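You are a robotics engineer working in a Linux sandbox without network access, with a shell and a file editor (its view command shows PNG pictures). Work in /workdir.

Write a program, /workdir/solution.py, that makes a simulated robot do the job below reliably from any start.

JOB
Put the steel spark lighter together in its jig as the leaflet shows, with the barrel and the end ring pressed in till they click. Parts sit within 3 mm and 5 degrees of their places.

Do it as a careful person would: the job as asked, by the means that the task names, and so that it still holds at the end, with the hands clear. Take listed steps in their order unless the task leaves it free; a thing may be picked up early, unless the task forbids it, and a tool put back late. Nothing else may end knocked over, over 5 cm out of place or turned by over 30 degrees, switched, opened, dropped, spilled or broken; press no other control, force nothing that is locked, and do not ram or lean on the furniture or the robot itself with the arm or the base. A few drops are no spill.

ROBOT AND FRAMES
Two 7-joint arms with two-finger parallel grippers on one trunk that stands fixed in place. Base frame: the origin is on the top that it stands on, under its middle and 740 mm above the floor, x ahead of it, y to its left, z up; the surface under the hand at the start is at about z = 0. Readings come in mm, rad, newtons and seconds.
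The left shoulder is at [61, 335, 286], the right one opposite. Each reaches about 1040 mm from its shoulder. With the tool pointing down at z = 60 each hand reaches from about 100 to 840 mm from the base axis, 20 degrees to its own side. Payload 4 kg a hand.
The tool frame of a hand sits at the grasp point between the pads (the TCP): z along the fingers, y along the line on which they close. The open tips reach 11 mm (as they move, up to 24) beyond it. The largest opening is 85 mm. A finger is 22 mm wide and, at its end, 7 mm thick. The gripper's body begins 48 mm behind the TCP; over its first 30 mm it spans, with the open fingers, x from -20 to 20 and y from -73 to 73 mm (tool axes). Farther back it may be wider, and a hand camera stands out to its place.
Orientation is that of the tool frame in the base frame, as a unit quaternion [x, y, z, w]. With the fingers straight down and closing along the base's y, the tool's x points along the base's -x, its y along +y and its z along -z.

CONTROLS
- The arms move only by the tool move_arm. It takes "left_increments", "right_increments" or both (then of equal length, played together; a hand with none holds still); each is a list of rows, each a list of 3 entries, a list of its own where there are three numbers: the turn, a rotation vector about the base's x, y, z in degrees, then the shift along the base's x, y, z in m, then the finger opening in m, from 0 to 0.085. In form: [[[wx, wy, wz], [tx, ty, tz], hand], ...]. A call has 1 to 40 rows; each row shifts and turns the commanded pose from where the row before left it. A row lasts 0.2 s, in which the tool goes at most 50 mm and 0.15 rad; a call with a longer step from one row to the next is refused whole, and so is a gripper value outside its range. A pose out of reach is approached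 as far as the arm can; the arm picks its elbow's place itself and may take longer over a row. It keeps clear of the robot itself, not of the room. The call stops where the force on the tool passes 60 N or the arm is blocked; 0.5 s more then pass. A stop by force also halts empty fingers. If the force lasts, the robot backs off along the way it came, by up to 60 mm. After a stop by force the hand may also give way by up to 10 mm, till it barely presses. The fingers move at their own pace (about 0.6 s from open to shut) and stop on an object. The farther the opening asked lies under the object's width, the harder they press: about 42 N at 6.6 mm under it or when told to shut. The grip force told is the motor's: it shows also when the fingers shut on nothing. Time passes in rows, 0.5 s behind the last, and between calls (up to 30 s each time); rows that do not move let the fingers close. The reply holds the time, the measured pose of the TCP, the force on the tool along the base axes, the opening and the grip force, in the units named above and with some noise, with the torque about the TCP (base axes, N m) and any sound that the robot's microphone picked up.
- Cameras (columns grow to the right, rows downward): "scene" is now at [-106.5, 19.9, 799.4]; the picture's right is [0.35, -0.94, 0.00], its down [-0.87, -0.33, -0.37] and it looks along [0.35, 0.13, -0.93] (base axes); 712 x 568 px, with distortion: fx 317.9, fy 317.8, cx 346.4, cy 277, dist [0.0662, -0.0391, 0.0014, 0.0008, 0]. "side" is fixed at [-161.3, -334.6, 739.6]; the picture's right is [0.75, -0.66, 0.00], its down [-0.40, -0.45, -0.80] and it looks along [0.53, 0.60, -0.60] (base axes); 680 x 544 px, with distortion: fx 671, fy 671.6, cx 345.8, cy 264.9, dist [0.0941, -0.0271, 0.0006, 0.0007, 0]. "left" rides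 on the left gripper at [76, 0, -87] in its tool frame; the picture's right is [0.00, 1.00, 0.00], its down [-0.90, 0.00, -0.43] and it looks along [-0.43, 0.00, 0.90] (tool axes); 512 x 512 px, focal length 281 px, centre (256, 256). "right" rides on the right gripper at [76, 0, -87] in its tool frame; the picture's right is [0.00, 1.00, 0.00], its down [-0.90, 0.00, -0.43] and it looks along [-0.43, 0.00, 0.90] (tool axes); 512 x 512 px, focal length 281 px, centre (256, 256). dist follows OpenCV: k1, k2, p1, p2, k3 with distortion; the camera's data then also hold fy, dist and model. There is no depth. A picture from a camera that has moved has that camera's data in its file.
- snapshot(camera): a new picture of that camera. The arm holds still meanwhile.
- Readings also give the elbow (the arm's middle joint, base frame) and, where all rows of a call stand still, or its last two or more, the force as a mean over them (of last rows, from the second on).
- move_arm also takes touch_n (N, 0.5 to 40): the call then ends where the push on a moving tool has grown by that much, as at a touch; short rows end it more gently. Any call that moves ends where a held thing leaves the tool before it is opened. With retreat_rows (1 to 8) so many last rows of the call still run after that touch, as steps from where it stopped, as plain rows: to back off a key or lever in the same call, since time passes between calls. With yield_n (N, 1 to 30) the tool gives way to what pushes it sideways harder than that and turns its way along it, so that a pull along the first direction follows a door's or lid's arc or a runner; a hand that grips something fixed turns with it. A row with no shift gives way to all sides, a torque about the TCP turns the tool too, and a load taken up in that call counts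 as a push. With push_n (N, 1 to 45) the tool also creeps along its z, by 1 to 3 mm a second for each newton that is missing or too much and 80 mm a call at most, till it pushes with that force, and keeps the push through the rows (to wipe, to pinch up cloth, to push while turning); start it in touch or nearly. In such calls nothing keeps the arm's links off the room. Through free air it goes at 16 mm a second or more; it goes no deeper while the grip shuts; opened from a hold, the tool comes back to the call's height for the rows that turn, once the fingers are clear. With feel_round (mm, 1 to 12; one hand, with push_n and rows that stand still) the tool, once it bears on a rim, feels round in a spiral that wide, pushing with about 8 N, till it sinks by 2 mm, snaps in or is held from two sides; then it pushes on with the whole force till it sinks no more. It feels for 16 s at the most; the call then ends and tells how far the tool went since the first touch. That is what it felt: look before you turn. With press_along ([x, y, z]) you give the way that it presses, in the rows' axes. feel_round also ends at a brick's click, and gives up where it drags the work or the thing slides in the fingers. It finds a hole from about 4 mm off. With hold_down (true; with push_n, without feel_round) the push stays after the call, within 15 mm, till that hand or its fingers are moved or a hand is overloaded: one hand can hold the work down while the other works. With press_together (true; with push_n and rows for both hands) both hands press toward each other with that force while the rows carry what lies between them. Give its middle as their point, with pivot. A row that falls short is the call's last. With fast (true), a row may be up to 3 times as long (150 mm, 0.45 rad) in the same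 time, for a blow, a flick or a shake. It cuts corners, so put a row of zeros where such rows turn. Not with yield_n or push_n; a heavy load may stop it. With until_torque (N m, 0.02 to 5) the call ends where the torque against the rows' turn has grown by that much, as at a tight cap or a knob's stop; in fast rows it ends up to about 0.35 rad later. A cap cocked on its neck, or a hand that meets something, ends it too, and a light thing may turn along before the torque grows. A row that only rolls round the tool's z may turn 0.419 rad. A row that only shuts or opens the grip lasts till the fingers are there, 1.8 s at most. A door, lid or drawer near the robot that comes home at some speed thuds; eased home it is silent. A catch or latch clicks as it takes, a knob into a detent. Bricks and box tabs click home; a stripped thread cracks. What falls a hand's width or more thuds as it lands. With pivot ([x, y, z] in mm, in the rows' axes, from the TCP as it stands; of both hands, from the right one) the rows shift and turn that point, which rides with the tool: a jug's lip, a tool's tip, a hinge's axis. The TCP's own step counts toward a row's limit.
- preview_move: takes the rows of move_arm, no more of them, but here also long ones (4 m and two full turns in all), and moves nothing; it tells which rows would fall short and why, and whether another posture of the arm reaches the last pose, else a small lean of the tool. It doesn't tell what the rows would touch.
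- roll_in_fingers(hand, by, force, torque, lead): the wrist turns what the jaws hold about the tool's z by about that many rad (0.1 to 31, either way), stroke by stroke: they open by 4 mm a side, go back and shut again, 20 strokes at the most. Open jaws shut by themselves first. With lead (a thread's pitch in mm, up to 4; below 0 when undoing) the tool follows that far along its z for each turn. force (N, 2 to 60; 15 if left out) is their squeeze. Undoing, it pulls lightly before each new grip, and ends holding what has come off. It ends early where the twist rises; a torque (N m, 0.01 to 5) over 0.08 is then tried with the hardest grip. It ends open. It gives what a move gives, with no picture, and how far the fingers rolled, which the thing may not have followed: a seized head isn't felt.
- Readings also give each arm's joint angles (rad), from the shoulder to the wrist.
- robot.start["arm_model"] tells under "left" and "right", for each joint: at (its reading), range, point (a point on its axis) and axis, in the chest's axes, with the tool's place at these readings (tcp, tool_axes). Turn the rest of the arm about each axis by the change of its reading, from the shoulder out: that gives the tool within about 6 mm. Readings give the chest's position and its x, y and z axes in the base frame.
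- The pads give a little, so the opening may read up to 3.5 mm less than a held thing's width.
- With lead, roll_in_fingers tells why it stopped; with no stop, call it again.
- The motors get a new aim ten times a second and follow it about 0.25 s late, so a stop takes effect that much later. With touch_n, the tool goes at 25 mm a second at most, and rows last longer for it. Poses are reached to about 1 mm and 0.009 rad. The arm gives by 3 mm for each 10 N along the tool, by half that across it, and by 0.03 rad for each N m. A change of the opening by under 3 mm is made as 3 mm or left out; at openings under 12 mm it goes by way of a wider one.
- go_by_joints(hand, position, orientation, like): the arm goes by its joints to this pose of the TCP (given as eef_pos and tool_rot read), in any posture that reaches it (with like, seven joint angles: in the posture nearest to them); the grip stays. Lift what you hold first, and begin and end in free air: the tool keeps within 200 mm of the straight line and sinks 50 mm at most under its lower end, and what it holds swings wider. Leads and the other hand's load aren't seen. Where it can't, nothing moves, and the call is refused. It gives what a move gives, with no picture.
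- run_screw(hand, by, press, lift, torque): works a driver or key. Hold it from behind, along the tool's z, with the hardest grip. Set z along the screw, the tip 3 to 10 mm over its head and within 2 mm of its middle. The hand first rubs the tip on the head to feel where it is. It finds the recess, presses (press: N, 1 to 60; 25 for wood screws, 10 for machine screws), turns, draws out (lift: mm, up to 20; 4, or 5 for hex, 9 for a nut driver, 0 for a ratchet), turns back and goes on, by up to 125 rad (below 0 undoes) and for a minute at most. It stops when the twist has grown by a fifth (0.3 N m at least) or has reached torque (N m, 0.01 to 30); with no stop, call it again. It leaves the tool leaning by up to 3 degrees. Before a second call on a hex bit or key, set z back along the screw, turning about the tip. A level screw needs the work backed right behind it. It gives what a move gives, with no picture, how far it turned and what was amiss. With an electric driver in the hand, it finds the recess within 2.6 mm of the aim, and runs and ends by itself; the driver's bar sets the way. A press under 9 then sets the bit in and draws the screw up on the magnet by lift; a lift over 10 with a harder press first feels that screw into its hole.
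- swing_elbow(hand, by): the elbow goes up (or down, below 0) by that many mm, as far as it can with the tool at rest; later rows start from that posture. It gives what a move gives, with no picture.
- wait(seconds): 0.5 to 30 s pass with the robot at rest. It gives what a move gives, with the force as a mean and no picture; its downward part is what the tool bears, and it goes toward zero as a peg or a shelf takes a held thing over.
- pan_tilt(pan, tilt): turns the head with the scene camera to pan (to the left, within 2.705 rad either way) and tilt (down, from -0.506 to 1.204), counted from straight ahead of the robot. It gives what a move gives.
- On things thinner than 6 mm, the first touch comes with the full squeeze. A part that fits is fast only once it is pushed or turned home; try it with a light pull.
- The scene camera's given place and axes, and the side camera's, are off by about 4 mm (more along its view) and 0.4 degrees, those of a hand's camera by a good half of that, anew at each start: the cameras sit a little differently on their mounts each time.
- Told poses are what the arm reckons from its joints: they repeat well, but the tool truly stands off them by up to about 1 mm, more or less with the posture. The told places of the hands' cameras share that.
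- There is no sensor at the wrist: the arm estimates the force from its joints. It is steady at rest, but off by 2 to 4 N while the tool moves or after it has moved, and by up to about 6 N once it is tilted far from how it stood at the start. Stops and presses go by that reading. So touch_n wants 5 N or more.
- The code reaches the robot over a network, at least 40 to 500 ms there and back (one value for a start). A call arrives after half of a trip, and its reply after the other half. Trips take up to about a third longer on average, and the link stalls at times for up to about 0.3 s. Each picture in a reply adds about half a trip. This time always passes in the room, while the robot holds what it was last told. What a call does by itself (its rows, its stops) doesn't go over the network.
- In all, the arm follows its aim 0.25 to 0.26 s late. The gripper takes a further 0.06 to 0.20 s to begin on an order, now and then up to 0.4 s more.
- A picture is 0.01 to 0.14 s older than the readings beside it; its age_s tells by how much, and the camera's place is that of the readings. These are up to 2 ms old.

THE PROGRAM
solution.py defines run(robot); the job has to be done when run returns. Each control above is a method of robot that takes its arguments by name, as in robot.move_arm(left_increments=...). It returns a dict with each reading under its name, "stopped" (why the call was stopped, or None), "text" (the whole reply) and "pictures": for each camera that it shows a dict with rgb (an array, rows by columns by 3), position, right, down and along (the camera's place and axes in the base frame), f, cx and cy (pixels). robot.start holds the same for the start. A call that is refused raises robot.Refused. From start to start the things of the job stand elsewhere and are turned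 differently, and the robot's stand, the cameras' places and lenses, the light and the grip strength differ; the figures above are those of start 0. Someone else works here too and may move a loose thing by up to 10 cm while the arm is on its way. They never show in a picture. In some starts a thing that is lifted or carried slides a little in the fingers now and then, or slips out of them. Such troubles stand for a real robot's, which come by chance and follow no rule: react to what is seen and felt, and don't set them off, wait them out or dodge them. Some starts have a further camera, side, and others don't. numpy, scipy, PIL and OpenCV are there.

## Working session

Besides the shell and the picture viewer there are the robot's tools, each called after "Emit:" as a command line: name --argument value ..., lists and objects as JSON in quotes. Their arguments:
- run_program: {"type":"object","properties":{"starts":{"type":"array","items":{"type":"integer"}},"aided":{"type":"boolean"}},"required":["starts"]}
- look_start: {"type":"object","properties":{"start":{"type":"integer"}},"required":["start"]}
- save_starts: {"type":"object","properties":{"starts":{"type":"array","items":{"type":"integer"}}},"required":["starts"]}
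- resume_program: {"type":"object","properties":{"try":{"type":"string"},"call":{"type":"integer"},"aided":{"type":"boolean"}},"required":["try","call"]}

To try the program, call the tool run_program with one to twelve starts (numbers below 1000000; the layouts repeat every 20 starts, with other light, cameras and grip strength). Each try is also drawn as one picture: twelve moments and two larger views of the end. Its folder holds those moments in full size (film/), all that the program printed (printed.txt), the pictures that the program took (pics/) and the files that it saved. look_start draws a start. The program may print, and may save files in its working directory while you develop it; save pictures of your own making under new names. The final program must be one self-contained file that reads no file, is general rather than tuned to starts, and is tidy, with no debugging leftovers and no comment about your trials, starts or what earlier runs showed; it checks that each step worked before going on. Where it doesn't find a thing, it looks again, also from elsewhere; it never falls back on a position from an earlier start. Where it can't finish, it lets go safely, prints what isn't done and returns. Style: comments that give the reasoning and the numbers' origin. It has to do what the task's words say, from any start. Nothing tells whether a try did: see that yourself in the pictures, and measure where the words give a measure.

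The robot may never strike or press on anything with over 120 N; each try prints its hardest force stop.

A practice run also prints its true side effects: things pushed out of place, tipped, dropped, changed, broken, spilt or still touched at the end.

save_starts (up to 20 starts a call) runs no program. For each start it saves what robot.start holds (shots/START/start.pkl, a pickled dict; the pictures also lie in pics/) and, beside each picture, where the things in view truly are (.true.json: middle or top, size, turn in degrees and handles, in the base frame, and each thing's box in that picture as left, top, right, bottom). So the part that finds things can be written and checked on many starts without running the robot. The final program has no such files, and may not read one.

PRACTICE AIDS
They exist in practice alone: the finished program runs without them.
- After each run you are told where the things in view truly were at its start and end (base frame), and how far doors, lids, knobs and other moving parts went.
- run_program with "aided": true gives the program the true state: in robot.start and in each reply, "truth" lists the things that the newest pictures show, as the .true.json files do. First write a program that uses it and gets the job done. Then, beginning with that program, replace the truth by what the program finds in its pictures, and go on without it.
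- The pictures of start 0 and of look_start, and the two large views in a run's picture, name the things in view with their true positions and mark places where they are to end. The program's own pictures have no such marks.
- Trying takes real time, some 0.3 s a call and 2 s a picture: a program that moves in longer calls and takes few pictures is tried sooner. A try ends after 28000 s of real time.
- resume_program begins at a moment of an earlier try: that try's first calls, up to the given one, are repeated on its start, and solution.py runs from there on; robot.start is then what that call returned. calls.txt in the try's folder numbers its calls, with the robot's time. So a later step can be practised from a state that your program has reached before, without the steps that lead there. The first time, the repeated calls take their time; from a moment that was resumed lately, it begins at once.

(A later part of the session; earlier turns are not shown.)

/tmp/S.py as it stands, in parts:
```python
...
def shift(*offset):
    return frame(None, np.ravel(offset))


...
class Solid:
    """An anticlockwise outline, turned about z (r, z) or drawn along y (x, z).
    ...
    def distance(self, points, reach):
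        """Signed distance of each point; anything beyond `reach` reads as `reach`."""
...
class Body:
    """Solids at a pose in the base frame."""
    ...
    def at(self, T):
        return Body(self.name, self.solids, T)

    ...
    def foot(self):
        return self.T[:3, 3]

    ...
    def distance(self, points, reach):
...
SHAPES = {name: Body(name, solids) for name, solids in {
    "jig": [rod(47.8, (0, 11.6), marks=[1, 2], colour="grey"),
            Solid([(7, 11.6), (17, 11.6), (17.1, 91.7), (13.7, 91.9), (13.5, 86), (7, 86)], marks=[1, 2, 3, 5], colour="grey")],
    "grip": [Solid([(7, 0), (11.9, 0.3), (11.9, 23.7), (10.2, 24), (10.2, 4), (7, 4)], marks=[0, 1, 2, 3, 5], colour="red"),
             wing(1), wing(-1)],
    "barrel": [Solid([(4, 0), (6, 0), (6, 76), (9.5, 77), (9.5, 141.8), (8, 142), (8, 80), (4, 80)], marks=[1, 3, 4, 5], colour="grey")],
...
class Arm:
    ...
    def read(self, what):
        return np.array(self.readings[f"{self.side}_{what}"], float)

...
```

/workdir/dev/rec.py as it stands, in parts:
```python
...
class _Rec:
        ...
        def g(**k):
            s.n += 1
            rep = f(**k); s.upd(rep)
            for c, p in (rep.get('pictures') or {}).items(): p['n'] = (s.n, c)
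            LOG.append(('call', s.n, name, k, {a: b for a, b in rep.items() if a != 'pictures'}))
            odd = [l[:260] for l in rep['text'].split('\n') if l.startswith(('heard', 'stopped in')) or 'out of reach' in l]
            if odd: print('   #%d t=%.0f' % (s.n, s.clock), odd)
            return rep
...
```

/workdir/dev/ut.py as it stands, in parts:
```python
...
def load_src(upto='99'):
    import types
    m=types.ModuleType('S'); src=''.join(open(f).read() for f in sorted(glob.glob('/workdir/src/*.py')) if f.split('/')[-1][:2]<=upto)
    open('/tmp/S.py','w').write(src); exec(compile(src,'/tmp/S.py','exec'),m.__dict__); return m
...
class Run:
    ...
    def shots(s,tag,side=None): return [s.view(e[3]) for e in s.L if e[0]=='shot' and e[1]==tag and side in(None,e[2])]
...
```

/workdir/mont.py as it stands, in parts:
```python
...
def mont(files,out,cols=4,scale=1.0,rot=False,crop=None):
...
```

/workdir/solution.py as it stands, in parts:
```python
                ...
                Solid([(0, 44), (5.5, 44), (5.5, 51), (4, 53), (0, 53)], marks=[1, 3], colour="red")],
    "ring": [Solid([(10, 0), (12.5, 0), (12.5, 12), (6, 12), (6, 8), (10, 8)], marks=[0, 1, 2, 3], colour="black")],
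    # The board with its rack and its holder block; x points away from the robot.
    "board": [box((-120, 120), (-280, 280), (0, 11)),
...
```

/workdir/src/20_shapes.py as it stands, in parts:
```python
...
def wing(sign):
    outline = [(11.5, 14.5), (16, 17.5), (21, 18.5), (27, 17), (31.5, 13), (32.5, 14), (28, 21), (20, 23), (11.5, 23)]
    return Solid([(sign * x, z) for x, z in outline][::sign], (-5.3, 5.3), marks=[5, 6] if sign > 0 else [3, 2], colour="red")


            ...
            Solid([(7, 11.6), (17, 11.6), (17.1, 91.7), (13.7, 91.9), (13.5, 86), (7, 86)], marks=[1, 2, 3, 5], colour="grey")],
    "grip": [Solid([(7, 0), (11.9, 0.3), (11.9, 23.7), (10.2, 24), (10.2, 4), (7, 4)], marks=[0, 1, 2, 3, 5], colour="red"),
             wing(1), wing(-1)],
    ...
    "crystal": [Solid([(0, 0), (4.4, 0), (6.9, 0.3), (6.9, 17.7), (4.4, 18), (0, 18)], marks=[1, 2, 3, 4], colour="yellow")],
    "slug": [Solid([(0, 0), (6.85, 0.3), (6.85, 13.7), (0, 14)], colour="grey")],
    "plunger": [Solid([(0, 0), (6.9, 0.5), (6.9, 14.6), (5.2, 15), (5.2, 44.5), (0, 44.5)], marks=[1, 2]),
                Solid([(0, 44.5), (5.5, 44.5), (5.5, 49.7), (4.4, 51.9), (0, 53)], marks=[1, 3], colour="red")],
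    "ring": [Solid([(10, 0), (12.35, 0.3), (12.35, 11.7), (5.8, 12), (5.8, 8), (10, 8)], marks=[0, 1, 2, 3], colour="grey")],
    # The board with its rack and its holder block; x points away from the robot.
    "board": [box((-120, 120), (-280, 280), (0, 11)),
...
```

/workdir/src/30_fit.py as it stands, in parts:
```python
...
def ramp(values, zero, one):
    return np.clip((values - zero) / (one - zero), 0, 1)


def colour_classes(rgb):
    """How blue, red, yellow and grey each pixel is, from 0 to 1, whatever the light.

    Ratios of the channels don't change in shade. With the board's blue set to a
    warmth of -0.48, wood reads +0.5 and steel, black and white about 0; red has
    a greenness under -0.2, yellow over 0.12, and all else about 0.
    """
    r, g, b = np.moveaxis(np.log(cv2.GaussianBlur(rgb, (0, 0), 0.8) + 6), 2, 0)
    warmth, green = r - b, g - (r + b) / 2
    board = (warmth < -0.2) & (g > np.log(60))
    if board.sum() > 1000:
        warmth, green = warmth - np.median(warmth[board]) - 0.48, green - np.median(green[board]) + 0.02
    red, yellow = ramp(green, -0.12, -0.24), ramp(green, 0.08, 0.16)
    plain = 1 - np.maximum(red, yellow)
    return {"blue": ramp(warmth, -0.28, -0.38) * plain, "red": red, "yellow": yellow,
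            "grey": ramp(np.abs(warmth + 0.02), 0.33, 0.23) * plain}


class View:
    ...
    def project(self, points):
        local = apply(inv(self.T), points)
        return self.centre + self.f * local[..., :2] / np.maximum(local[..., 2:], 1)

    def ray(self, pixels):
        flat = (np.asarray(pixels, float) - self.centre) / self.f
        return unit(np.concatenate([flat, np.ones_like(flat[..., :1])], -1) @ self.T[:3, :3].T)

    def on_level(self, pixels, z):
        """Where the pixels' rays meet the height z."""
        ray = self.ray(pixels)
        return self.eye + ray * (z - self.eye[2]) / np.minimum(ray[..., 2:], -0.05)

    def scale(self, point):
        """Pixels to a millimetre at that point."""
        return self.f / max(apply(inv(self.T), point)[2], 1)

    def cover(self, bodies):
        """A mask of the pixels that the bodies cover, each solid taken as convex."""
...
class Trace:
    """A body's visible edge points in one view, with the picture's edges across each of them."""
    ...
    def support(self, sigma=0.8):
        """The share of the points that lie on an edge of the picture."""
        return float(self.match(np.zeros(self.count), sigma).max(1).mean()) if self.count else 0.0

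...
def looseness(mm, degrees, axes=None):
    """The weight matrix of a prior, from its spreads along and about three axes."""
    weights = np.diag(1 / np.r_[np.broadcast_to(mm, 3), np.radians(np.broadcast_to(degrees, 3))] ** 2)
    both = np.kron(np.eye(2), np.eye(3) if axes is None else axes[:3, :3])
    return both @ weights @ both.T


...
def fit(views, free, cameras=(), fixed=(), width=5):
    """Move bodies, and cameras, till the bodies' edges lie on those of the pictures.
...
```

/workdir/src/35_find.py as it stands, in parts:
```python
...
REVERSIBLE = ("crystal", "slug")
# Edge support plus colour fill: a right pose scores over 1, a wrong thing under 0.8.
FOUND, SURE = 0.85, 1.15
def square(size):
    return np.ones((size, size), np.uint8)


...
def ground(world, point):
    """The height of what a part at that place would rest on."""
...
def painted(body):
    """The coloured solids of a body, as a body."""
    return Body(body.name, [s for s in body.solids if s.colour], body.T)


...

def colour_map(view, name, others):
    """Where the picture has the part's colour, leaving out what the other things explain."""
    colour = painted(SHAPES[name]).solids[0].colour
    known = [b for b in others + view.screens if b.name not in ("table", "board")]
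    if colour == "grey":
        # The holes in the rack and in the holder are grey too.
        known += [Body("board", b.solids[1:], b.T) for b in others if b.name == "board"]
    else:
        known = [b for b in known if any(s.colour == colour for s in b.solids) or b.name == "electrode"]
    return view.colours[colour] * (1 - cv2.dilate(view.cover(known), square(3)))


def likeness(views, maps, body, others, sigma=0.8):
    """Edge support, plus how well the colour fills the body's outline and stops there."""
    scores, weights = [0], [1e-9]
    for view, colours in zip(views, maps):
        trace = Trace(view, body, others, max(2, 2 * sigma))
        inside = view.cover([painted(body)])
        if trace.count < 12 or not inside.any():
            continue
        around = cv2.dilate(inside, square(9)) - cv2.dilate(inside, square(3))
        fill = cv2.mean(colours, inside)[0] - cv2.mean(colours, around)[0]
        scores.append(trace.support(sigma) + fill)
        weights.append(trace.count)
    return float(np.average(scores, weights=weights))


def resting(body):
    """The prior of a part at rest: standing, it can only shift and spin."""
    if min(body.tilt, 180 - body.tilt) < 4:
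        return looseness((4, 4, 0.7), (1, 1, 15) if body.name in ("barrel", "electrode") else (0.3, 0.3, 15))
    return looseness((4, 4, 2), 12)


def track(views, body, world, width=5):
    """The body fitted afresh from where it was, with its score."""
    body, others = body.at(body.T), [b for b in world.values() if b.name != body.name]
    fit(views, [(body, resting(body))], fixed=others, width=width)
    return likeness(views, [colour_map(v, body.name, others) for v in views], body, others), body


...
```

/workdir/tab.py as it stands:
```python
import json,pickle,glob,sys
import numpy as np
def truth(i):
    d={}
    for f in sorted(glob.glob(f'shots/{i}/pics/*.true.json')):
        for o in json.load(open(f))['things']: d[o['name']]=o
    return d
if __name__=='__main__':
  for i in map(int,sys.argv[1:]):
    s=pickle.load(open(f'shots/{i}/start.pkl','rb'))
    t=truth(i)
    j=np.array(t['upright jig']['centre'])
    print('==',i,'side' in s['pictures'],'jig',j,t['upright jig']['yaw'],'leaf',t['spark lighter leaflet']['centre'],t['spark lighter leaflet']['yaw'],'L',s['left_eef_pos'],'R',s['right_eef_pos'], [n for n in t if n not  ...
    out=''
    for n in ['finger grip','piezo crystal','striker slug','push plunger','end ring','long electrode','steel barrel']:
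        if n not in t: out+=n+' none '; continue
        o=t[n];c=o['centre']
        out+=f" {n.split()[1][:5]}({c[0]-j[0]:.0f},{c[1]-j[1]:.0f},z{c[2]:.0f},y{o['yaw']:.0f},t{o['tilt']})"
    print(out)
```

```bash
cd /workdir && python tab.py $(seq 0 19) | cut -c1-260; cat runs/010_start22/printed.txt | head -40; python - <<'E'
import json
print(json.dumps(json.load(open('/workdir/shots/1/pics/000_scene.true.json')),indent=0)[:1500])
E
```

```text
== 0 True jig [315. 120.  57.] -90.0 leaf [565.0, 120.0, 133.0] -90.0 L [445.3, 440.3, 321.6] R [376.2, -4.8, 315.4] []
 grip(-59,200,z23,y69,t0) cryst(-103,85,z20,y-91,t0) slug(104,-37,z18,y100,t0) plung(124,-201,z26,y89,t0) ring(-50,77,z17,y-124,t0) elect(52,158,z54,y-90,t1) barre(52,98,z82,y-90,t0)
== 1 True jig [365.  20.  57.] -90.0 leaf [617.0, 28.0, 133.0] -89.0 L [433.6, 153.6, 316.4] R [425.0, -176.5, 351.1] []
 grip(-157,167,z12,y90,t90) cryst(121,48,z9,y-84,t0) slug(9,-264,z18,y158,t0) plung(15,-74,z37,y80,t0) ring(-75,-187,z17,y57,t0) elect(53,158,z54,y-90,t1) barre(52,98,z82,y-90,t0)
== 2 True jig [315. 120.  57.] -90.0 leaf [569.0, 106.0, 133.0] -91.0 L [490.7, 390.2, 304.6] R [451.7, -86.7, 287.2] []
 grip(-97,-48,z23,y-31,t0) cryst(-72,-153,z20,y150,t0) slug(121,-27,z7,y-175,t0) plung(106,17,z37,y-18,t0) ring(-116,-158,z17,y-175,t0) elect(52,158,z54,y-90,t1) barre(52,98,z82,y-90,t0)
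== 3 True jig [365.  20.  57.] -90.0 leaf [603.0, 50.0, 133.0] -90.0 L [396.9, 232.4, 291.1] R [446.9, -108.1, 266.7] []
 grip(129,173,z12,y-90,t90) cryst(-75,-11,z20,y-53,t0) slug(-22,-208,z18,y151,t0) plung(74,-193,z37,y-172,t0) ring(2,98,z17,y92,t0) elect(53,158,z54,y-90,t1) barre(52,98,z82,y-90,t0)
== 4 True jig [315. -30.  57.] -90.0 leaf [567.0, -14.0, 133.0] -90.0 L [537.7, 79.0, 352.9] R [487.8, -441.9, 329.3] []
 grip(61,217,z23,y-42,t0) cryst(-86,50,z20,y-58,t0) slug(126,-84,z7,y52,t0) plung(66,-244,z37,y60,t0) ring(-56,-258,z17,y-146,t0) elect(53,158,z54,y-90,t1) barre(52,98,z82,y-90,t0)
== 5 True jig [315.  20.  57.] -90.0 leaf [544.0, 38.0, 133.0] -90.0 L [435.4, 147.5, 298.5] R [478.9, -256.8, 283.6] []
 grip(-76,-18,z23,y-89,t0) cryst(-103,-76,z20,y-30,t0) slug(121,-228,z7,y137,t0) plung(-13,-172,z37,y121,t0) ring(-103,44,z17,y-114,t0) elect(53,158,z54,y-90,t1) barre(52,98,z82,y-90,t0)
== 6 True jig [265. -80.  57.] -90.0 leaf [517.0, -150.0, 133.0] -90.0 L [541.7, -42.7, 333.9] R [377.1, -493.7, 308.4] []
 grip(-121,205,z23,y-83,t0) cryst(-122,-123,z20,y161,t0) slug(57,-275,z18,y-177,t0) plung(-3,-295,z26,y-146,t0) ring(-102,-12,z17,y-14,t0) elect(53,158,z54,y-90,t1) barre(52,98,z82,y-90,t0)
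== 7 True jig [265. 120.  57.] -90.0 leaf [516.0, 82.0, 133.0] -89.0 L [491.0, 545.1, 293.9] R [368.7, 74.3, 327.9] []
 grip(-14,215,z23,y-35,t0) cryst(-104,-73,z20,y-103,t0) slug(92,-111,z18,y-102,t0) plung(137,-4,z15,y85,t70) ring(74,38,z17,y9,t0) elect(53,158,z54,y-90,t1) barre(52,98,z82,y-90,t0)
== 8 True jig [365. 120.  57.] -90.0 leaf [603.0, 57.0, 133.0] -93.0 L [465.2, 420.2, 349.6] R [373.6, -43.0, 311.6] []
 grip(-143,123,z12,y136,t0) cryst(12,87,z20,y7,t0) slug(-21,-199,z18,y-7,t0) plung(51,-238,z37,y-46,t0) ring(-53,-151,z17,y-107,t0) elect(53,158,z54,y-90,t1) barre(52,98,z82,y-90,t0)
== 9 True jig [365. -30.  57.] -90.0 leaf [599.0, -34.0, 133.0] -87.0 L [436.1, 146.0, 312.2] R [486.1, -244.2, 296.2] []
 grip(-122,88,z23,y-127,t0) cryst(102,83,z20,y121,t0) slug(73,-71,z18,y96,t0) plung(90,-137,z37,y94,t0) ring(-110,-100,z17,y176,t0) elect(53,158,z54,y-90,t1) barre(52,98,z82,y-90,t0)
== 10 True jig [365. -80.  57.] -90.0 leaf [619.0, -96.0, 133.0] -90.0 L [540.2, 58.1, 355.0] R [468.0, -276.6, 281.9] []
 grip(-35,195,z23,y-5,t0) cryst(-63,76,z20,y-138,t0) slug(130,-219,z7,y-22,t0) plung(137,-135,z13,y-70,t76) ring(-139,-130,z12,y153,t36) elect(53,158,z54,y-90,t1) barre(52,98,z82,y-90,t0)
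== 11 True jig [365.  20.  57.] -90.0 leaf [609.0, -14.0, 133.0] -90.0 L [437.7, 141.1, 343.1] R [484.3, -247.0, 330.4] []
 grip(-121,-196,z23,y-120,t0) cryst(-36,117,z20,y-168,t0) slug(66,-98,z18,y137,t0) plung(19,-179,z37,y140,t0) ring(-101,-36,z17,y32,t0) elect(53,158,z54,y-90,t1) barre(52,98,z82,y-90,t0)
== 12 True jig [365. -30.  57.] -90.0 leaf [622.0, -23.0, 133.0] -90.0 L [439.0, 136.1, 331.6] R [523.7, -377.4, 265.8] []
 grip(-94,212,z23,y-104,t0) cryst(-100,135,z20,y-57,t0) slug(0,-161,z18,y-135,t0) plung(130,-201,z26,y160,t0) ring(-50,-290,z12,y124,t33) elect(53,158,z54,y-90,t1) barre(52,98,z82,y-90,t0)
== 13 True jig [315.  70.  57.] -90.0 leaf [565.0, 70.0, 133.0] -90.0 L [428.6, 166.4, 321.8] R [484.0, -247.1, 286.4] []
 grip(-41,81,z23,y165,t0) cryst(-115,-206,z20,y-116,t0) slug(140,-29,z7,y84,t180) plung(81,-228,z37,y-43,t0) ring(119,38,z12,y154,t36) elect(52,158,z54,y-90,t1) barre(52,98,z82,y-90,t0)
== 14 True jig [315. 120.  57.] -90.0 leaf [546.0, 143.0, 133.0] -91.0 L [405.1, 504.6, 298.2] R [375.1, 29.6, 352.8] []
 grip(-76,-132,z23,y96,t0) cryst(-113,139,z20,y155,t0) slug(-20,-256,z18,y-97,t0) plung(64,-78,z37,y161,t0) ring(-87,56,z17,y28,t0) elect(53,158,z54,y-90,t1) barre(52,98,z82,y-90,t0)
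== 15 True jig [365. 120.  57.] -90.0 leaf [595.0, 134.0, 133.0] -90.0 L [462.6, 423.1, 293.3] R [374.4, -32.0, 289.9] []
 grip(-27,103,z23,y-130,t0) cryst(-117,-44,z20,y-178,t0) slug(90,-101,z18,y-136,t0) plung(-38,-75,z37,y-99,t0) ring(-138,-209,z12,y23,t37) elect(53,158,z54,y-90,t1) barre(52,98,z82,y-90,t0)
== 16 True jig [365.  70.  57.] -90.0 leaf [602.0, 90.0, 133.0] -93.0 L [548.7, 376.6, 245.8] R [372.2, -53.4, 304.4] []
 grip(-112,150,z23,y12,t0) cryst(-31,157,z20,y52,t0) slug(92,-6,z18,y-84,t0) plung(72,-62,z37,y-19,t0) ring(-145,-223,z6,y-42,t0) elect(53,158,z54,y-90,t1) barre(52,98,z82,y-90,t0)
== 17 True jig [365.  70.  57.] -90.0 leaf [613.0, 71.0, 133.0] -90.0 L [418.8, 191.0, 266.4] R [432.8, -155.3, 362.1] []
 grip(97,29,z23,y15,t0) cryst(-72,1,z20,y85,t0) slug(-41,-115,z18,y157,t0) plung(83,-152,z37,y136,t0) ring(-86,-68,z17,y156,t0) elect(53,158,z54,y-90,t1) barre(52,98,z82,y-90,t0)
== 18 True jig [315. -30.  57.] -90.0 leaf [565.0, -30.0, 133.0] -90.0 L [368.4, 75.4, 325.1] R [447.3, -308.8, 299.2] []
 grip(96,248,z23,y20,t0) cryst(-67,-183,z20,y-21,t0) slug(131,-151,z7,y-43,t0) plung(70,-227,z37,y-152,t0) ring(-49,107,z17,y-20,t0) elect(53,158,z54,y-90,t1) barre(52,98,z82,y-90,t0)
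== 19 True jig [365.  20.  57.] -90.0 leaf [610.0, 89.0, 133.0] -92.0 L [433.3, 153.1, 324.7] R [431.2, -160.0, 315.2] []
 grip(-89,35,z23,y106,t0) cryst(-55,-275,z20,y-139,t0) slug(-24,-143,z18,y99,t0) plung(9,-95,z37,y-84,t0) ring(-146,191,z6,y-124,t0) elect(53,158,z54,y-90,t1) barre(52,98,z82,y-90,t0)
survey left t 15.6 roll -13 j7 -4 elbow off 43 strain 0.00
calib left t 21.3 roll 109 j7 93 elbow off 76 strain 0.00
calib left t 26.1 roll -0 j7 -10 elbow off 52 strain 0.00
calib left t 30.9 roll -109 j7 -111 elbow off 15 strain 0.00
grip left t 35.3 roll -44 j7 -67 elbow off 85 strain 0.53
grip left t 37.9 roll -30 j7 -54 elbow off 75 strain 0.77
slug left t 44.9 roll 152 j7 98 elbow off 255 strain 0.72
slug left t 47.5 roll 142 j7 94 elbow off 244 strain 0.45
plunger left t 51.3 roll 110 j7 65 elbow off 205 strain 0.09
plunger left t 53.9 roll 107 j7 66 elbow off 207 strain 0.00
barrel left t 56.9 roll 99 j7 66 elbow off 163 strain 0.00
barrel left t 59.4 roll 97 j7 62 elbow off 180 strain 0.00
electrode left t 64.0 roll 2 j7 -18 elbow off 82 strain 0.07
electrode left t 66.6 roll 17 j7 -2 elbow off 84 strain 0.00
survey right t 73.5 roll 50 j7 51 elbow off 12 strain 0.00
calib right t 76.9 roll 109 j7 108 elbow off 4 strain 0.00
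calib right t 81.7 roll 0 j7 12 elbow off 67 strain 0.00
calib right t 86.4 roll -109 j7 -82 elbow off 149 strain 0.00
crystal right t 91.2 roll -9 j7 7 elbow off 61 strain 0.47
crystal right t 93.6 roll 7 j7 22 elbow off 58 strain 0.48
ring right t 96.2 roll 16 j7 28 elbow off 43 strain 0.69
ring right t 98.7 roll 30 j7 42 elbow off 44 strain 0.54
END t=103 calls=48 cpu=2
{
"time_s": 0.0,
"things": [
{
"name": "finger grip",
"centre": [
208.0,
187.0,
12.0
],
"size": [
65.0,
24.0,
24.0
],
"yaw": 90.0,
"tilt": 90,
"foot_top_z": [
-6.0,
30.0
],
"box": [
283,
305,
308,
317
]
},
{
"name": "long electrode",
"centre": [
418.0,
178.0,
54.0
],
"size": [
14.0,
14.0,
86.0
],
"yaw": -90.0,
"tilt": 1,
"foot_top_z": [
11.0,
97.0
],
"box": [
311,
223,
317,
236
]
},
{
"name": "piezo crystal",
"centre": [
486.0,
68.0,
9.0
],
"size": [
14.0,
14.0,
18.0
],
"yaw": -84.0,
"tilt": 0,
"foot_top_z": [
0.0,
18.0
],
"box": [
356,
226,
360,
233
]
},
{
"name": "striker slug",
"centre": [
374.0,
-244.0,
18.0
],
"size": [
14.0,
14.0,
14.0
],
"yaw": 158.0,
"tilt": 0,
"foot_top_z": [
11.0,
25.0
],
"box": [
465,
275,
472,
281
]
},
{
"name": "push plunger",
"centre": [
380.0,
-54.0,
37.0
],
"size": [
14.0,
14.0,
53.0
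],
"yaw": 80.0,
"tilt": 0,
"foot_top_z": [
11.0,
64.0
],
"box": [
394,
255,
401,
269
]
},
{
"name": "steel barrel",
"centre": [
417.0,
118.0,
82.0
],
"size": [
19.0,
19.0,
142.0
],
"yaw": -90.0,
"tilt": 0,
"foot_top_z": [
11.0,
153.0
],
"box": [
331,
212,
340,
240
]
},
{
"name": "end ring",
"centre": [
290.0,
-167.0,
17.0
],
"size": [
25.0,
25.0,
12.0
],
"yaw": 57.0,
"tilt": 0,
"foot_top_z": [
11.0,
23.0
],
"box": [
432,
297,
443,
308
]
},
{
"name": "spark lighter leaflet",
"centre": [
617.0,
28.0,
133.0
],
"size": [
420.0,
193.0,
265.0
],
"yaw": -89.0,
"tilt": 0,
"foot_top_z": [
0.0,
265.0
],
"box": [
304,
103,
472,
232
]
},
{
"name": "upright jig",
"centre": [
3
```

```bash
cd /workdir && python - <<'E'
import cv2,glob
from dev.ut import *
S=load_src()
ims=[]
for d in DATA[:4]:
    R=Run(S,d)
    for v in R.shots('survey'): ims.append(np.ascontiguousarray(v.rgb[::-1,::-1,::-1].astype(np.uint8)))
mont(ims,'a.png',4,scale=.85)
E
cat runs/008_start17/solution.py | tail -150 | head -170
```

```text
import numpy as np, cv2, pickle
from scipy.spatial.transform import Rotation as Rot
np.set_printoptions(precision=2,suppress=True)
DOWN=np.array([[-1.,0,0],[0,1,0],[0,0,-1]])
def Rz(a): return Rot.from_euler('z',a,degrees=True).as_matrix()
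def Ry(a): return Rot.from_euler('y',a,degrees=True).as_matrix()
def Rx(a): return Rot.from_euler('x',a,degrees=True).as_matrix()
class Arm:
    def __init__(s,robot,side):
        s.r=robot;s.side=side;s.up(robot.start);s.gap=min(85,s.last[side+'_finger_gap']);s.cp=s.p.copy();s.cR=s.R.copy()
    def up(s,rep):
        s.last=rep;s.p=np.array(rep[s.side+'_eef_pos'],float);s.R=Rot.from_quat(rep[s.side+'_tool_rot']).as_matrix();return rep
    def go(s,p=None,R=None,gap=None,step=40,rstep=8,hold=0,**k):
        p=s.cp if p is None else np.array(p,float)
        if R is None:R=s.cR
        if gap is not None:s.gap=gap
        d=p-s.cp; w=Rot.from_matrix(R@s.cR.T).as_rotvec(degrees=True)
        n=max(1,int(np.ceil(max(np.linalg.norm(d)/step,np.linalg.norm(w)/rstep))))
        rows=[[list(w/n),list(d/n/1000),s.gap/1000]]*n+[[[0,0,0],[0,0,0],s.gap/1000]]*hold
        for i in range(0,len(rows),40):
            rep=s.up(s.r.move_arm(**{s.side+'_increments':rows[i:i+40]},**k))
            if rep['stopped']: break
        if 'out of reach' in rep['text']: s.say('REACH')
        if rep['stopped'] or 'out of reach' in rep['text'] or 'push_n' in k:
            if rep['stopped'] and np.linalg.norm(d)>0 and 'push_n' not in k:
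                u=d/np.linalg.norm(d); s.cp=s.cp+u*((s.p-s.cp)@u); s.cR=R
            else: s.cp=s.p.copy();s.cR=s.R.copy()
        else: s.cp=p.copy();s.cR=R
        return rep
    def fine(s,p,tol=.25,n=5):
        s.go(p,hold=1)
        for i in range(n):
            e=p-s.p
            if np.linalg.norm(e[:2])<tol: break
            s.go(s.cp+e*[1,1,0]*.8,hold=1)
    def dz(s,d,**k): return s.go(s.cp+[0,0,d],**k)
    def say(s,tag=''):
        L=s.last;sd=s.side
        print(tag,'t',L['clock'],'p',s.p,'F',L[sd+'_force'],'T',L[sd+'_wrist_torque'],'gap',L[sd+'_finger_gap'],L[sd+'_finger_force'],[l[:200] for l in L['text'].split('\n') if not l.startswith(('left_','right_','clock','chest','head','left joints','right joints'))])
    def snap(s):
        return s.r.snapshot(camera=s.side)
    def campose(s,target,dist,R,off=(0,0)):
        along=R@np.array([-.43,0,.903]);down=R@np.array([-.903,0,-.43]);right=R@np.array([0,1.,0])
        v=along+off[0]*right+off[1]*down;v/=np.linalg.norm(v)
        return np.array(target)-dist*v-R@np.array([76,0,-87.])
def run(robot):
    A=Arm(robot,'right');B=Arm(robot,'left')
    T={o['name'].split()[-1]:o for o in robot.start['truth']}
    C={k:np.array(o['centre']) for k,o in T.items()}
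    J=C['jig'];TIP=24.2;log=[]
    def snap(X,tag):
        r=X.snap();log.append(dict(tag=tag,side=X.side,pic=r['pictures'][X.side],A=(A.p,A.R,A.last['right_finger_gap']),B=(B.p,B.R),truth=r['truth'],q=(A.last['right_joint angles'],B.last['left_joint angles'])))
    S=np.array([330,-200,330.])
    RB=Rz(-100)@Ry(-45)@DOWN
    def obs(t,d,tag):
        B.go(B.campose(t,d,RB,(0,.35)),RB,hold=1);snap(B,tag)
    def park(): B.go([420,330,380],Rz(-100)@Ry(-20)@DOWN)
    A.go([A.cp[0],A.cp[1],330]);park()
    def pick(n,ztip,w,yaw,views,tip=TIP):
        c=C[n];park() if n in('barrel','electrode') else 0
        A.go([A.cp[0],A.cp[1],290]);A.go([c[0],c[1],290],Rz(yaw)@DOWN,gap=min(85,w+16))
        A.go([c[0],c[1],ztip+tip+15],step=30);A.fine(np.array([c[0],c[1],ztip+tip]),.5,3);snap(A,n+' pre');A.go(gap=0,hold=3);A.say('gripped');snap(A,n+' held')
        p0=A.p.copy();R0=A.cR
        A.dz(20,step=10);A.go([p0[0],p0[1],290]);A.go(S,DOWN)
        for R,dz,d in views:
            A.go(R=R,hold=1);obs(S+R[:,2]*(tip+dz),d,n+' side')
        park();A.go(R=DOWN)
        return p0,R0,w
    def back(p0,R0,w):
        A.go([p0[0],p0[1],290],R0);A.go(p0+[0,0,50]);A.fine(p0+[0,0,48]);A.dz(-47.5,step=5,touch_n=8);A.go(gap=min(85,w+16),hold=2);A.dz(60)
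    back(*pick('grip',11+14,65,T['grip']['yaw']-90,[(Rz(-100)@DOWN,0,200),(Rz(-10)@DOWN,0,200),(Rx(50)@Rz(-100)@DOWN,0,200)],17.6))
    back(*pick('ring',11+7,25,0,[(Rz(-100)@DOWN,0,200),(Rx(40)@Rz(-100)@DOWN,0,200)]))
    back(*pick('plunger',56,11,0,[(Rz(-100)@DOWN,20,200)]))
    back(*pick('electrode',89,14,0,[(Rz(-100)@DOWN,35,200)]))
    back(*pick('barrel',140,19,0,[(Rz(-100)@DOWN,60,200)]))
    pickle.dump(log,open('log.pkl','wb'))
```

View /workdir/a.png

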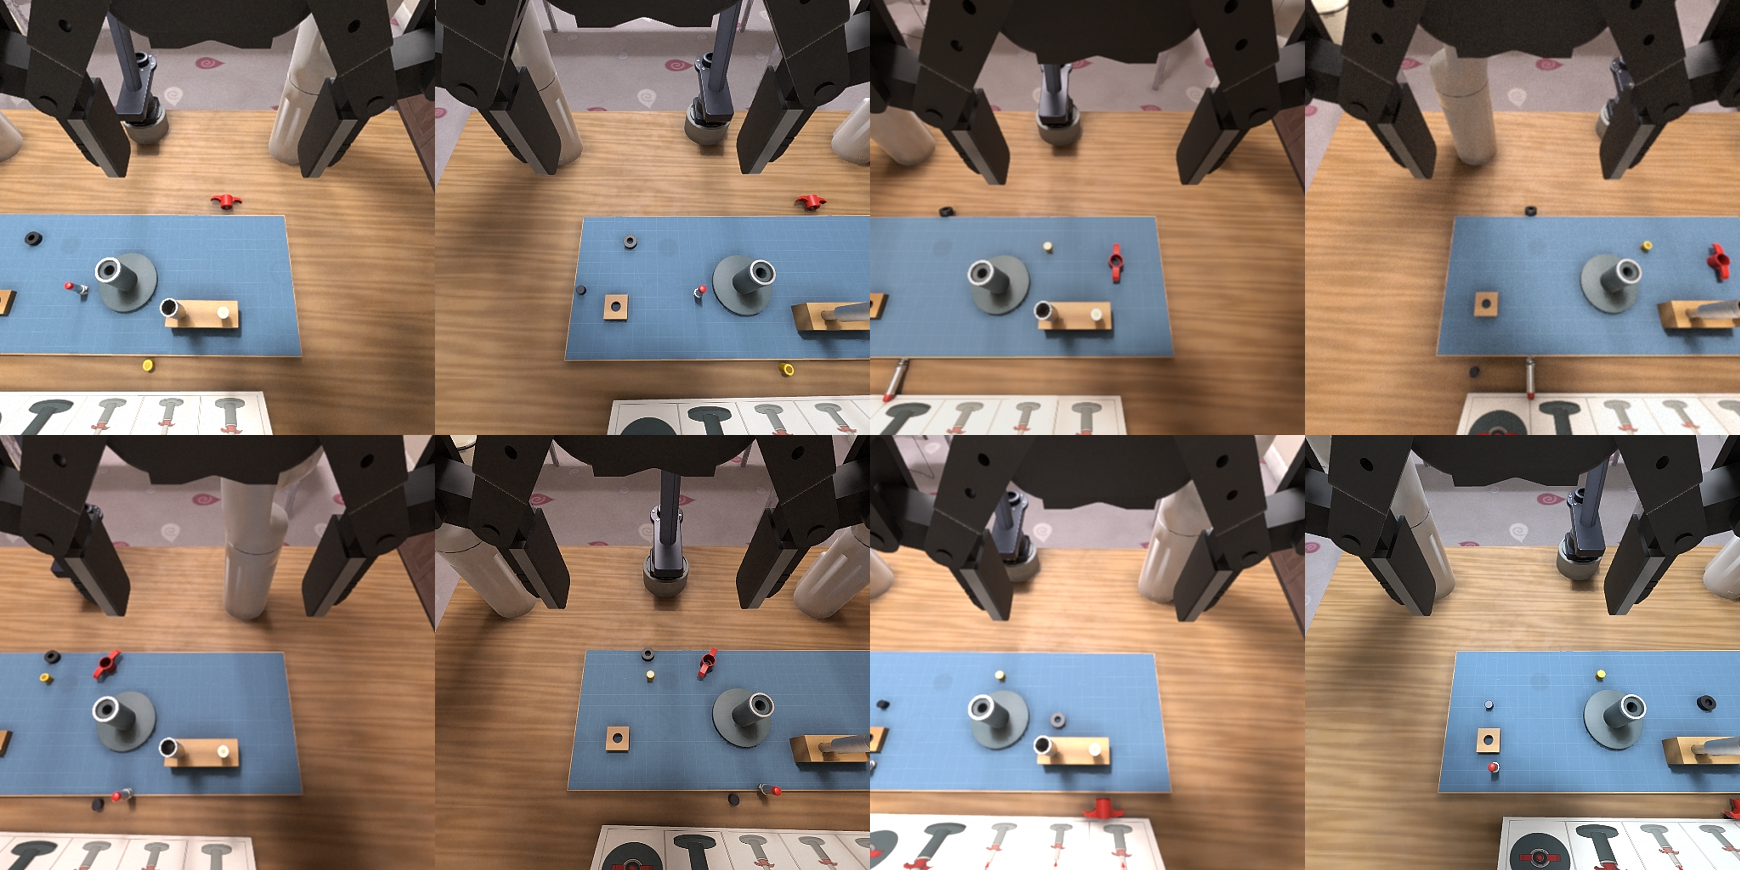

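```bash
cd /workdir && ls runs/00[3-7]*/pics | head -5; python - <<'E'
import glob
for d in sorted(glob.glob('runs/00[4-7]*')):
    print(d, len(glob.glob(d+'/pics/*.png')))
E
grep -n "leaf" -il runs/*/printed.txt | head; ls pics; sed -n '/^def run/,$p' runs/006_start14/solution.py
```

```text
runs/003_start0/pics:
000_left.json
000_left.png
000_right.json
000_right.png
runs/004_start0 10
runs/005_start14 21
runs/006_start14 39
runs/007_start13 32
runs/006_start14/printed.txt
def run(robot):
    A=Arm(robot,'right');B=Arm(robot,'left')
    C={'electrode':[367.6,278,54],'crystal':[202,259,20],'slug':[295,-136,18],'plunger':[379,42,37],'ring':[228,176,17]}
    J=np.array([315.3,120.3,0])
    TIP=24.2
    def tr(rep,n):
        for o in rep['truth']:
            if n in o['name']: print('   truth',o['name'],o['centre'],o['yaw'],o['tilt'],o['foot_top_z'])
    def watch(n,z):
        RB=Rz(-100)@Ry(-50)@DOWN
        B.go(B.campose([J[0],J[1],z],260,RB,(0,-.1)),RB)
        tr(A.snap(),n); B.snap(); B.go(B.cp+[0,200,100])
    def pick(n,ztip,yaw,w,zs=260):
        c=C[n]
        A.go([A.cp[0],A.cp[1],zs]);A.go([c[0],c[1],zs],Rz(yaw)@DOWN,gap=w+16)
        A.go([c[0],c[1],ztip+TIP+25]);A.snap();A.fine(np.array([c[0],c[1],ztip+TIP]));A.say('at '+n)
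        A.go(gap=0,hold=3);A.say('gripped');A.snap()
        A.dz(20,step=10);A.go([A.cp[0],A.cp[1],zs+60*(n in('barrel','electrode'))]);A.say('lifted')
    A.go([J[0],J[1],210],gap=0,hold=3)
    A.dz(-20,step=1,touch_n=6);A.say('touch top')
    A.go(hold=10,push_n=40);A.say('push40');print(A.last['text']);tr(A.snap(),'barrel')
    A.dz(20)
    for n,top,h,g in (('electrode',97,86,9),('crystal',29,18,8),('slug',25,14,7),('plunger',64,53,22)):
        pick(n,top-g,0,14)
        A.go([J[0],J[1],A.cp[2]],DOWN)
        A.fine(np.array([J[0],J[1],168+h-g+TIP+3]));watch(n,170)
        A.go([A.cp[0],A.cp[1],168+TIP+1],step=2,touch_n=6);A.say('in');tr(A.snap(),n)
        A.go(gap=30,hold=3);A.say('released');A.dz(30);watch(n,170)
    pick('ring',23-8,0,25)
    A.go([J[0],J[1],A.cp[2]],DOWN)
    A.fine(np.array([J[0],J[1],200+4+TIP]));watch('ring',190)
    A.dz(-50,step=2,touch_n=6);A.say('touch');watch('ring',180)
    A.go(hold=10,push_n=40);A.say('push40');print(A.last['text']);watch('ring',180)
    A.go(gap=45,hold=3);A.dz(50);watch('',170)
```

```bash
cd /workdir && python - <<'E'
import re
p='src/20_shapes.py'; s=open(p).read()
s=s.replace('''    outline = [(11.5, 14.5), (16, 17.5), (21, 18.5), (27, 17), (31.5, 13), (32.5, 14), (28, 21), (20, 23), (11.5, 23)]
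    return Solid([(sign * x, z) for x, z in outline][::sign], (-5.3, 5.3), marks=[5, 6] if sign > 0 else [3, 2], colour="red")''',
'''    outline = [(11.5, 12.1), (17, 15.8), (20.9, 16.3), (25.7, 16.3), (30.5, 13.8), (31.9, 15.3), (27.2, 21.2), (19.7, 23), (11.5, 23.3)]
    return Solid([(sign * x, z) for x, z in outline][::sign], (-5.1, 5.1), marks=[5, 6] if sign > 0 else [3, 2], colour="red")''')
s=s.replace('(10.2, 24), (10.2, 4), (7, 4)]','(10.2, 24), (10.2, 5), (7, 5)]')
s=s.replace('(0, 14)], colour="grey")','(0, 14)], colour="black")').replace('marks=[0, 1, 2, 3], colour="grey")],\n    # The board','marks=[0, 1, 2, 3], colour="black")],\n    # The board')
open(p,'w').write(s)
p='src/30_fit.py'; s=open(p).read()
s=s.replace('''    return {"blue": ramp(warmth, -0.28, -0.38) * plain, "red": red, "yellow": yellow,
            "grey": ramp(np.abs(warmth + 0.02), 0.33, 0.23) * plain}''','''    grey = ramp(np.abs(warmth + 0.02), 0.33, 0.23) * plain
    # Black takes on the tint of what lies round it, but has under half its brightness;
    # where it shines it is grey, and still no brighter than its surroundings.
    brightness = cv2.GaussianBlur(rgb.max(2), (0, 0), 0.8)
    relative = brightness / (cv2.medianBlur(np.uint8(brightness), 71) + 1.0)
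    return {"blue": ramp(warmth, -0.28, -0.38) * plain, "red": red, "yellow": yellow, "grey": grey,
            "black": np.maximum(ramp(relative, 0.55, 0.42) * plain, ramp(relative, 0.95, 0.8) * grey)}''')
open(p,'w').write(s)
E
cat > t8.py <<'E'
from dev.ut import *
S=load_src()
ims=[]
for d in DATA:
    R=Run(S,d)
    for n in('ring','slug'):
        c=np.array(R.truth[n]['centre'],float)
        V=R.shots('survey')+R.shots(n)[:1]
        for v in V:
            p=v.project(c)
            if p.min()<20 or p.max()>490: continue
            h=int(22*v.scale(c))+4
            cr=lambda im: cv2.resize(cv2.getRectSubPix(im,(2*h,2*h),tuple(p)),(90,90),interpolation=cv2.INTER_NEAREST)
            a=cr(np.ascontiguousarray(v.rgb[:,:,::-1].astype(np.uint8))); b=cr((255*v.colours['black']).astype(np.uint8))
            ims.append(np.hstack([a,np.dstack([b]*3)]))
mont(ims,'a.png',10)
E
python t8.py
```

```text
(no output)
```

View /workdir/a.png

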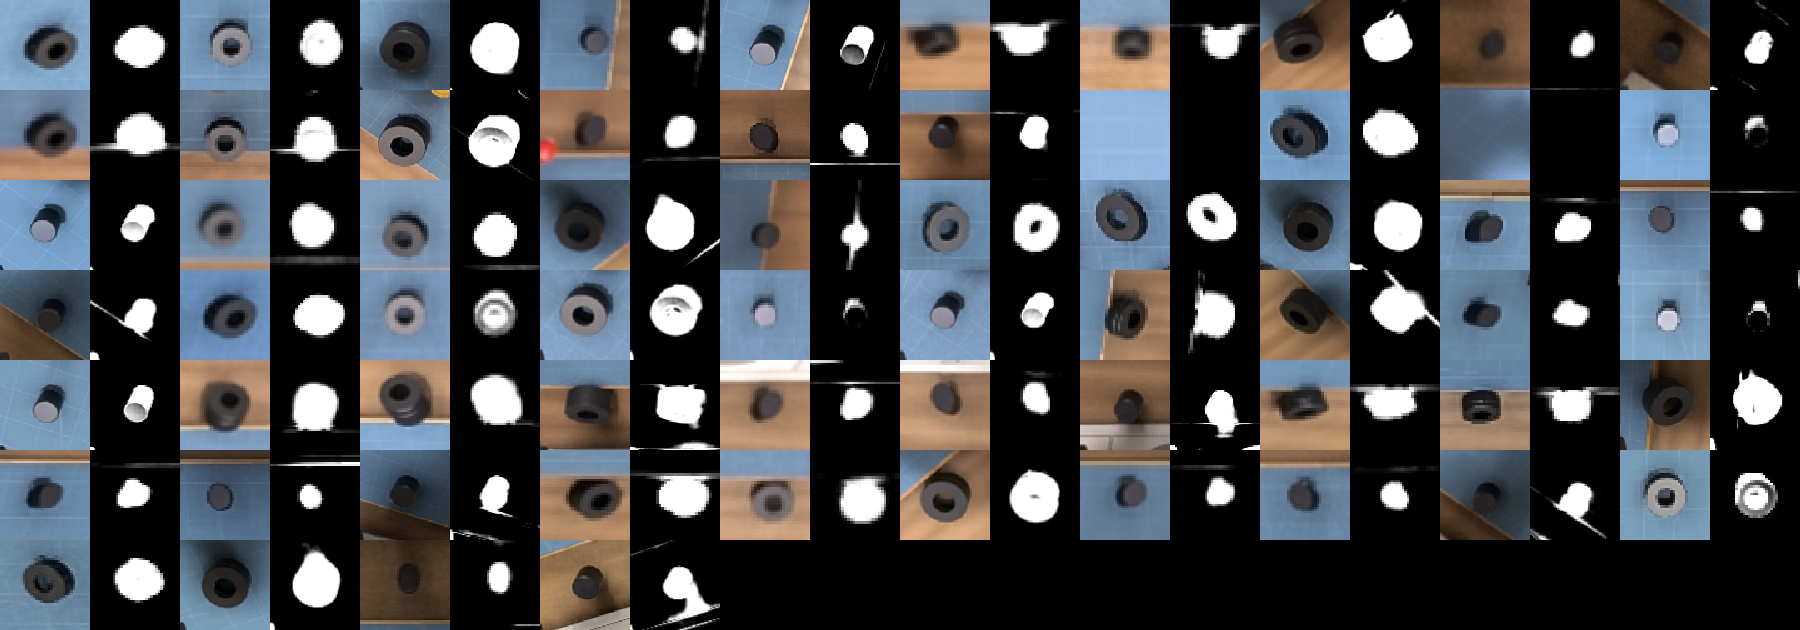

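```bash
cd /workdir && python - <<'E'
p='src/30_fit.py'; s=open(p).read()
s=s.replace('''    # Black takes on the tint of what lies round it, but has under half its brightness;
    # where it shines it is grey, and still no brighter than its surroundings.
''','''    # Black takes on the tint of what lies round it, but has under half its
    # brightness; where it shines it is grey.
''').replace('''np.maximum(ramp(relative, 0.55, 0.42) * plain, ramp(relative, 0.95, 0.8) * grey)}''','''np.maximum(ramp(relative, 0.58, 0.45) * plain, grey)}''')
s=s.replace('How blue, red, yellow and grey each','How blue, red, yellow, grey and black each')
open(p,'w').write(s)
p='src/35_find.py'; s=open(p).read()
a=s.index('def colour_map'); 
s=s[:a]+'''def colour_map(view, name, others):
    """Where the picture has the part's colour, leaving out what the other things explain."""
    colour = painted(SHAPES[name]).solids[0].colour
    known = [b for b in others + view.screens if b.name not in ("table", "board", "wall")]
    if colour == "red":
        known = [b for b in known if b.name in ("grip", "plunger", "leaflet")]
    else:
        # The rack and the holder have dark holes, and look yellow in strong light.
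        known += [Body("board", b.solids[1:], b.T) for b in others if b.name == "board" and name not in RACKED]
    return view.colours[colour] * (1 - cv2.dilate(view.cover(known), square(3)))


def likeness(views, maps, body, others, sigma=0.8):
    """Edge support, plus how well the colour fills the body's outline and stops there."""
    scores, weights = [0], [1e-9]
    for view, colours in zip(views, maps):
        trace = Trace(view, body, others, max(2, 2 * sigma))
        inside = view.cover([painted(body)])
        if trace.count < 12 or not inside.any():
            continue
        around = cv2.dilate(inside, square(9)) - cv2.dilate(inside, square(3))
        fill = cv2.mean(colours, inside)[0] - cv2.mean(colours, around)[0]
        scores.append(trace.support(sigma) + fill)
        weights.append(trace.count)
    return float(np.average(scores, weights=weights))


def resting(body):
    """The prior of a part at rest: standing, it can only shift and spin."""
    if min(body.tilt, 180 - body.tilt) < 4:
        return looseness((4, 4, 0.7), (1, 1, 15) if body.name in RACKED else (0.3, 0.3, 15))
    return looseness((4, 4, 2), 12)


def track(views, body, world, width=5):
    """The body fitted afresh from where it was, with its score."""
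    body, others = body.at(body.T), [b for b in world.values() if b.name != body.name]
    fit(views, [(body, resting(body))], fixed=others, width=width)
    return likeness(views, [colour_map(v, body.name, others) for v in views], body, others), body


def patches(view, colours, shape, world, near):
    """The middle pixels of the colour's patches that lie on the table and could be the shape."""
    size = np.prod(np.sort(shape.high - shape.low)[1:])
    # Opening takes off the grey line, up to 4 pixels wide, where blue and wood meet.
    width = 5 if shape.solids[0].colour in ("grey", "black") else 3
    mask = cv2.morphologyEx(np.uint8(colours > 0.5), cv2.MORPH_CLOSE, square(width))
    _, _, stats, centres = cv2.connectedComponentsWithStats(cv2.morphologyEx(mask, cv2.MORPH_OPEN, square(width)))
    for area, pixel in zip(stats[1:, cv2.CC_STAT_AREA], centres[1:]):
        place = view.on_level(pixel, 20)
        on_table = place[0] > 60 and abs(place[1] - world["board"].foot[1]) < 520
        on_ray = near is None or np.linalg.norm(np.cross(near - view.eye, view.ray(pixel))) < 45
        if on_table and on_ray and 0.1 < area / view.scale(place) ** 2 / size < 3:
            yield pixel


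def laid(shape, T, view, pixel, world):
    """The shape in that attitude on the pixel's line of sight, as far along it as the ground allows."""
    anchor, corners = painted(shape.at(T)).middle, shape.at(T).corners
    lowest = corners[corners[:, 2] < corners[:, 2].min() + 0.3].mean(0)
    for level in {ground(world, view.on_level(pixel, z + anchor[2] - lowest[2]) + lowest - anchor) for z in (0, 11)}:
        body = shape.at(shift(view.on_level(pixel, level + anchor[2] - lowest[2]) - anchor) @ T)
        if world["leaflet"].distance(body.corners, 0).min() > -6:
            yield body


def search(views, name, world, near=None):
    """The best (score, body) for the part, on any patch of its colour (within 45 mm of `near`)."""
    shape, others = SHAPES[name], [b for b in world.values() if b.name != name]
    maps = [colour_map(v, name, others) for v in views]
    spots = [(v, pixel) for v, colours in zip(views, maps) for pixel in patches(v, colours, painted(shape), world, near)]
    best = (0, None)
    for upright in (True, False):
        guesses = [(likeness(views, maps, body, others, 2), i, body) for i, spot in enumerate(spots)
                   for T in attitudes(name, upright) for body in laid(shape, T, *spot, world)]
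        guesses.sort(key=lambda g: -g[0])
        for _, _, body in guesses[:3 if upright else 6]:
            score, body = track(views, body, world)
            # A leaning pose has more freedom to fit, so it has to be clearly better.
            if score > best[0] + (0.1 if best[1] and not upright and best[1].tilt < 4 else 0):
                best = (score, body)
        if best[0] > SURE:
            break
        spots = [spots[i] for i in list(dict.fromkeys(g[1] for g in guesses))[:3]]
    return best
'''
s=s.replace('''# Edge support plus colour''','''# These stand in the rack, at these places on the board.
RACKED = {"barrel": (62.5, 98, 11), "electrode": (62.5, 158, 11)}
# Edge support plus colour''').replace('''name in ("barrel", "electrode") else (0.3''','''name in RACKED else (0.3''')
open(p,'w').write(s)
E
OMP_NUM_THREADS=1 python t6.py
```

```text
_start1 barr 1.21 e0.9 elec 1.70 e0.4 jig 1.64 e0.8 grip 1.29 e1.3 [7s] plun 1.50 e0.9 ring 1.54 e1.0 crys 1.63 e0.7 slug 1.36 e1.3
     close: barr 1.24 e0.8 elec 1.29 e0.7 grip 1.52 e1.4 [9s] plun 1.67 e1.1 ring 1.67 e1.2 crys 1.63 e0.9 slug 1.52 e0.9
start10 barr 1.14 e1.6 elec 1.71 e0.8 jig 1.57 e1.2 grip 1.38 e1.6 plun NONE ring 1.15 e6.4 dt-36 [2s]!! crys 0.76 e0.6 slug 1.40 e2.0
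     close: barr 1.30 e1.0 elec 0.94 e0.7 grip 1.52 e0.9 plun NONE ring 1.56 e0.5 [3s] crys 1.18 e1.1 slug 1.40 e1.4
start22 barr 1.23 e0.6 elec 1.76 e0.7 jig 1.68 e0.5 grip 1.44 e0.3 plun 1.49 e0.6 ring 1.47 e0.7 crys 0.99 e0.6 slug 1.42 e0.7
     close: barr 1.11 e0.3 elec 0.99 e0.5 grip 1.54 e0.4 plun 1.47 e0.9 ring 1.65 e0.9 crys 1.53 e0.6 slug 1.36 e0.7
start23 barr 1.13 e0.5 elec 1.19 e0.3 jig 1.65 e1.1 grip 1.27 e1.4 dt-4 [3s] plun 1.63 e0.5 ring 0.89 e0.8 [3s] crys 0.92 e0.5 slug 1.29 e1.1
     close: barr 1.10 e0.7 elec 1.13 e0.7 grip 1.03 e1.6 dt-4 [7s] plun 1.57 e0.5 ring 0.78 e1.0 [2s] crys 1.64 e0.5 slug 1.60 e0.1
start26 barr 1.21 e1.4 elec 1.76 e1.6 jig 1.60 e1.8 grip 1.35 e1.8 plun 1.29 e3.0 ring 1.45 e2.0 crys 0.94 e1.7 slug 1.44 e3.0
     close: barr 1.30 e1.5 elec 1.00 e1.5 grip 1.49 e1.8 ring 1.54 e1.3 crys 1.45 e1.2
start27 barr 1.19 e1.8 elec 1.54 e1.1 jig 1.65 e1.5 grip 1.47 e1.4 plun NONE ring 1.43 e1.2 crys 1.06 e0.3 slug 1.45 e0.9
     close: barr 1.26 e1.4 elec 1.30 e1.4 plun NONE ring 1.60 e1.1 crys 1.31 e0.7 slug 1.51 e1.4
start28 barr 1.31 e0.8 elec 1.74 e0.9 jig 1.65 e1.9 grip 1.33 e1.7 plun 1.47 e1.7 ring 1.47 e1.1 crys 0.93 e1.3 slug 1.26 e1.1
     close: barr 1.17 e0.6 elec 1.06 e1.0 grip 1.52 e1.0 plun 1.63 e1.7 ring 1.62 e1.4 crys 1.64 e0.5 slug 1.56 e1.4
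start32 barr 1.34 e1.1 elec 1.76 e1.0 jig 1.74 e2.0 grip 1.46 e94.3!! plun 1.39 e2.0 ring 1.35 e6.2 dt-33!! crys 1.04 e1.0 slug 1.45 e0.4
     close: barr 1.28 e1.2 elec 1.29 e1.1 grip 1.49 e1.6 plun 1.23 e1.3 ring 1.44 e1.2 [3s] crys 1.57 e0.7 slug 1.52 e1.1
start33 barr 1.18 e1.2 elec 1.54 e0.9 jig 1.64 e1.9 grip 1.35 e1.2 plun 1.58 e1.5 ring 1.48 e0.8 dt3 [2s] crys 0.83 e1.8 slug 1.48 e1.0
     close: barr 1.19 e0.3 elec 1.24 e0.7 grip 1.56 e2.0 plun 1.62 e1.3 ring 1.39 e0.4 [4s] crys 1.24 e0.9 slug 1.35 e0.5
start35 barr 1.30 e0.8 elec 1.78 e0.6 jig 1.67 e1.5 grip 1.44 e1.0 plun 1.50 e1.9 ring 1.24 e5.4 dt-37!! crys 1.19 e1.4 slug 1.49 e0.4
     close: barr 1.23 e0.9 elec 1.11 e1.0 grip 1.56 e1.1 plun 1.62 e1.0 ring 1.61 e0.6 [2s] crys 1.54 e0.9 slug 1.48 e0.7
start36 barr 1.30 e1.7 elec 1.77 e0.3 jig 1.60 e1.4 grip 1.40 e1.2 plun 1.30 e0.5 ring 1.39 e1.1 crys 1.00 e1.0 slug 1.24 e0.9
     close: barr 1.42 e0.3 elec 1.13 e0.7 grip 1.52 e1.7 plun 1.62 e0.8 ring 1.66 e0.6 crys 1.68 e1.7 slug 1.49 e1.0
start38 barr 1.34 e0.4 elec 1.77 e0.8 jig 1.70 e1.6 grip 1.52 e1.1 plun 1.51 e0.8 ring 1.58 e0.7 crys 0.96 e1.3 slug 1.57 e0.7
     close: barr 1.37 e1.2 elec 1.05 e0.6 grip 1.65 e1.1 plun 1.60 e1.5 ring 1.65 e0.7 crys 1.33 e0.7 slug 1.42 e1.5
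```

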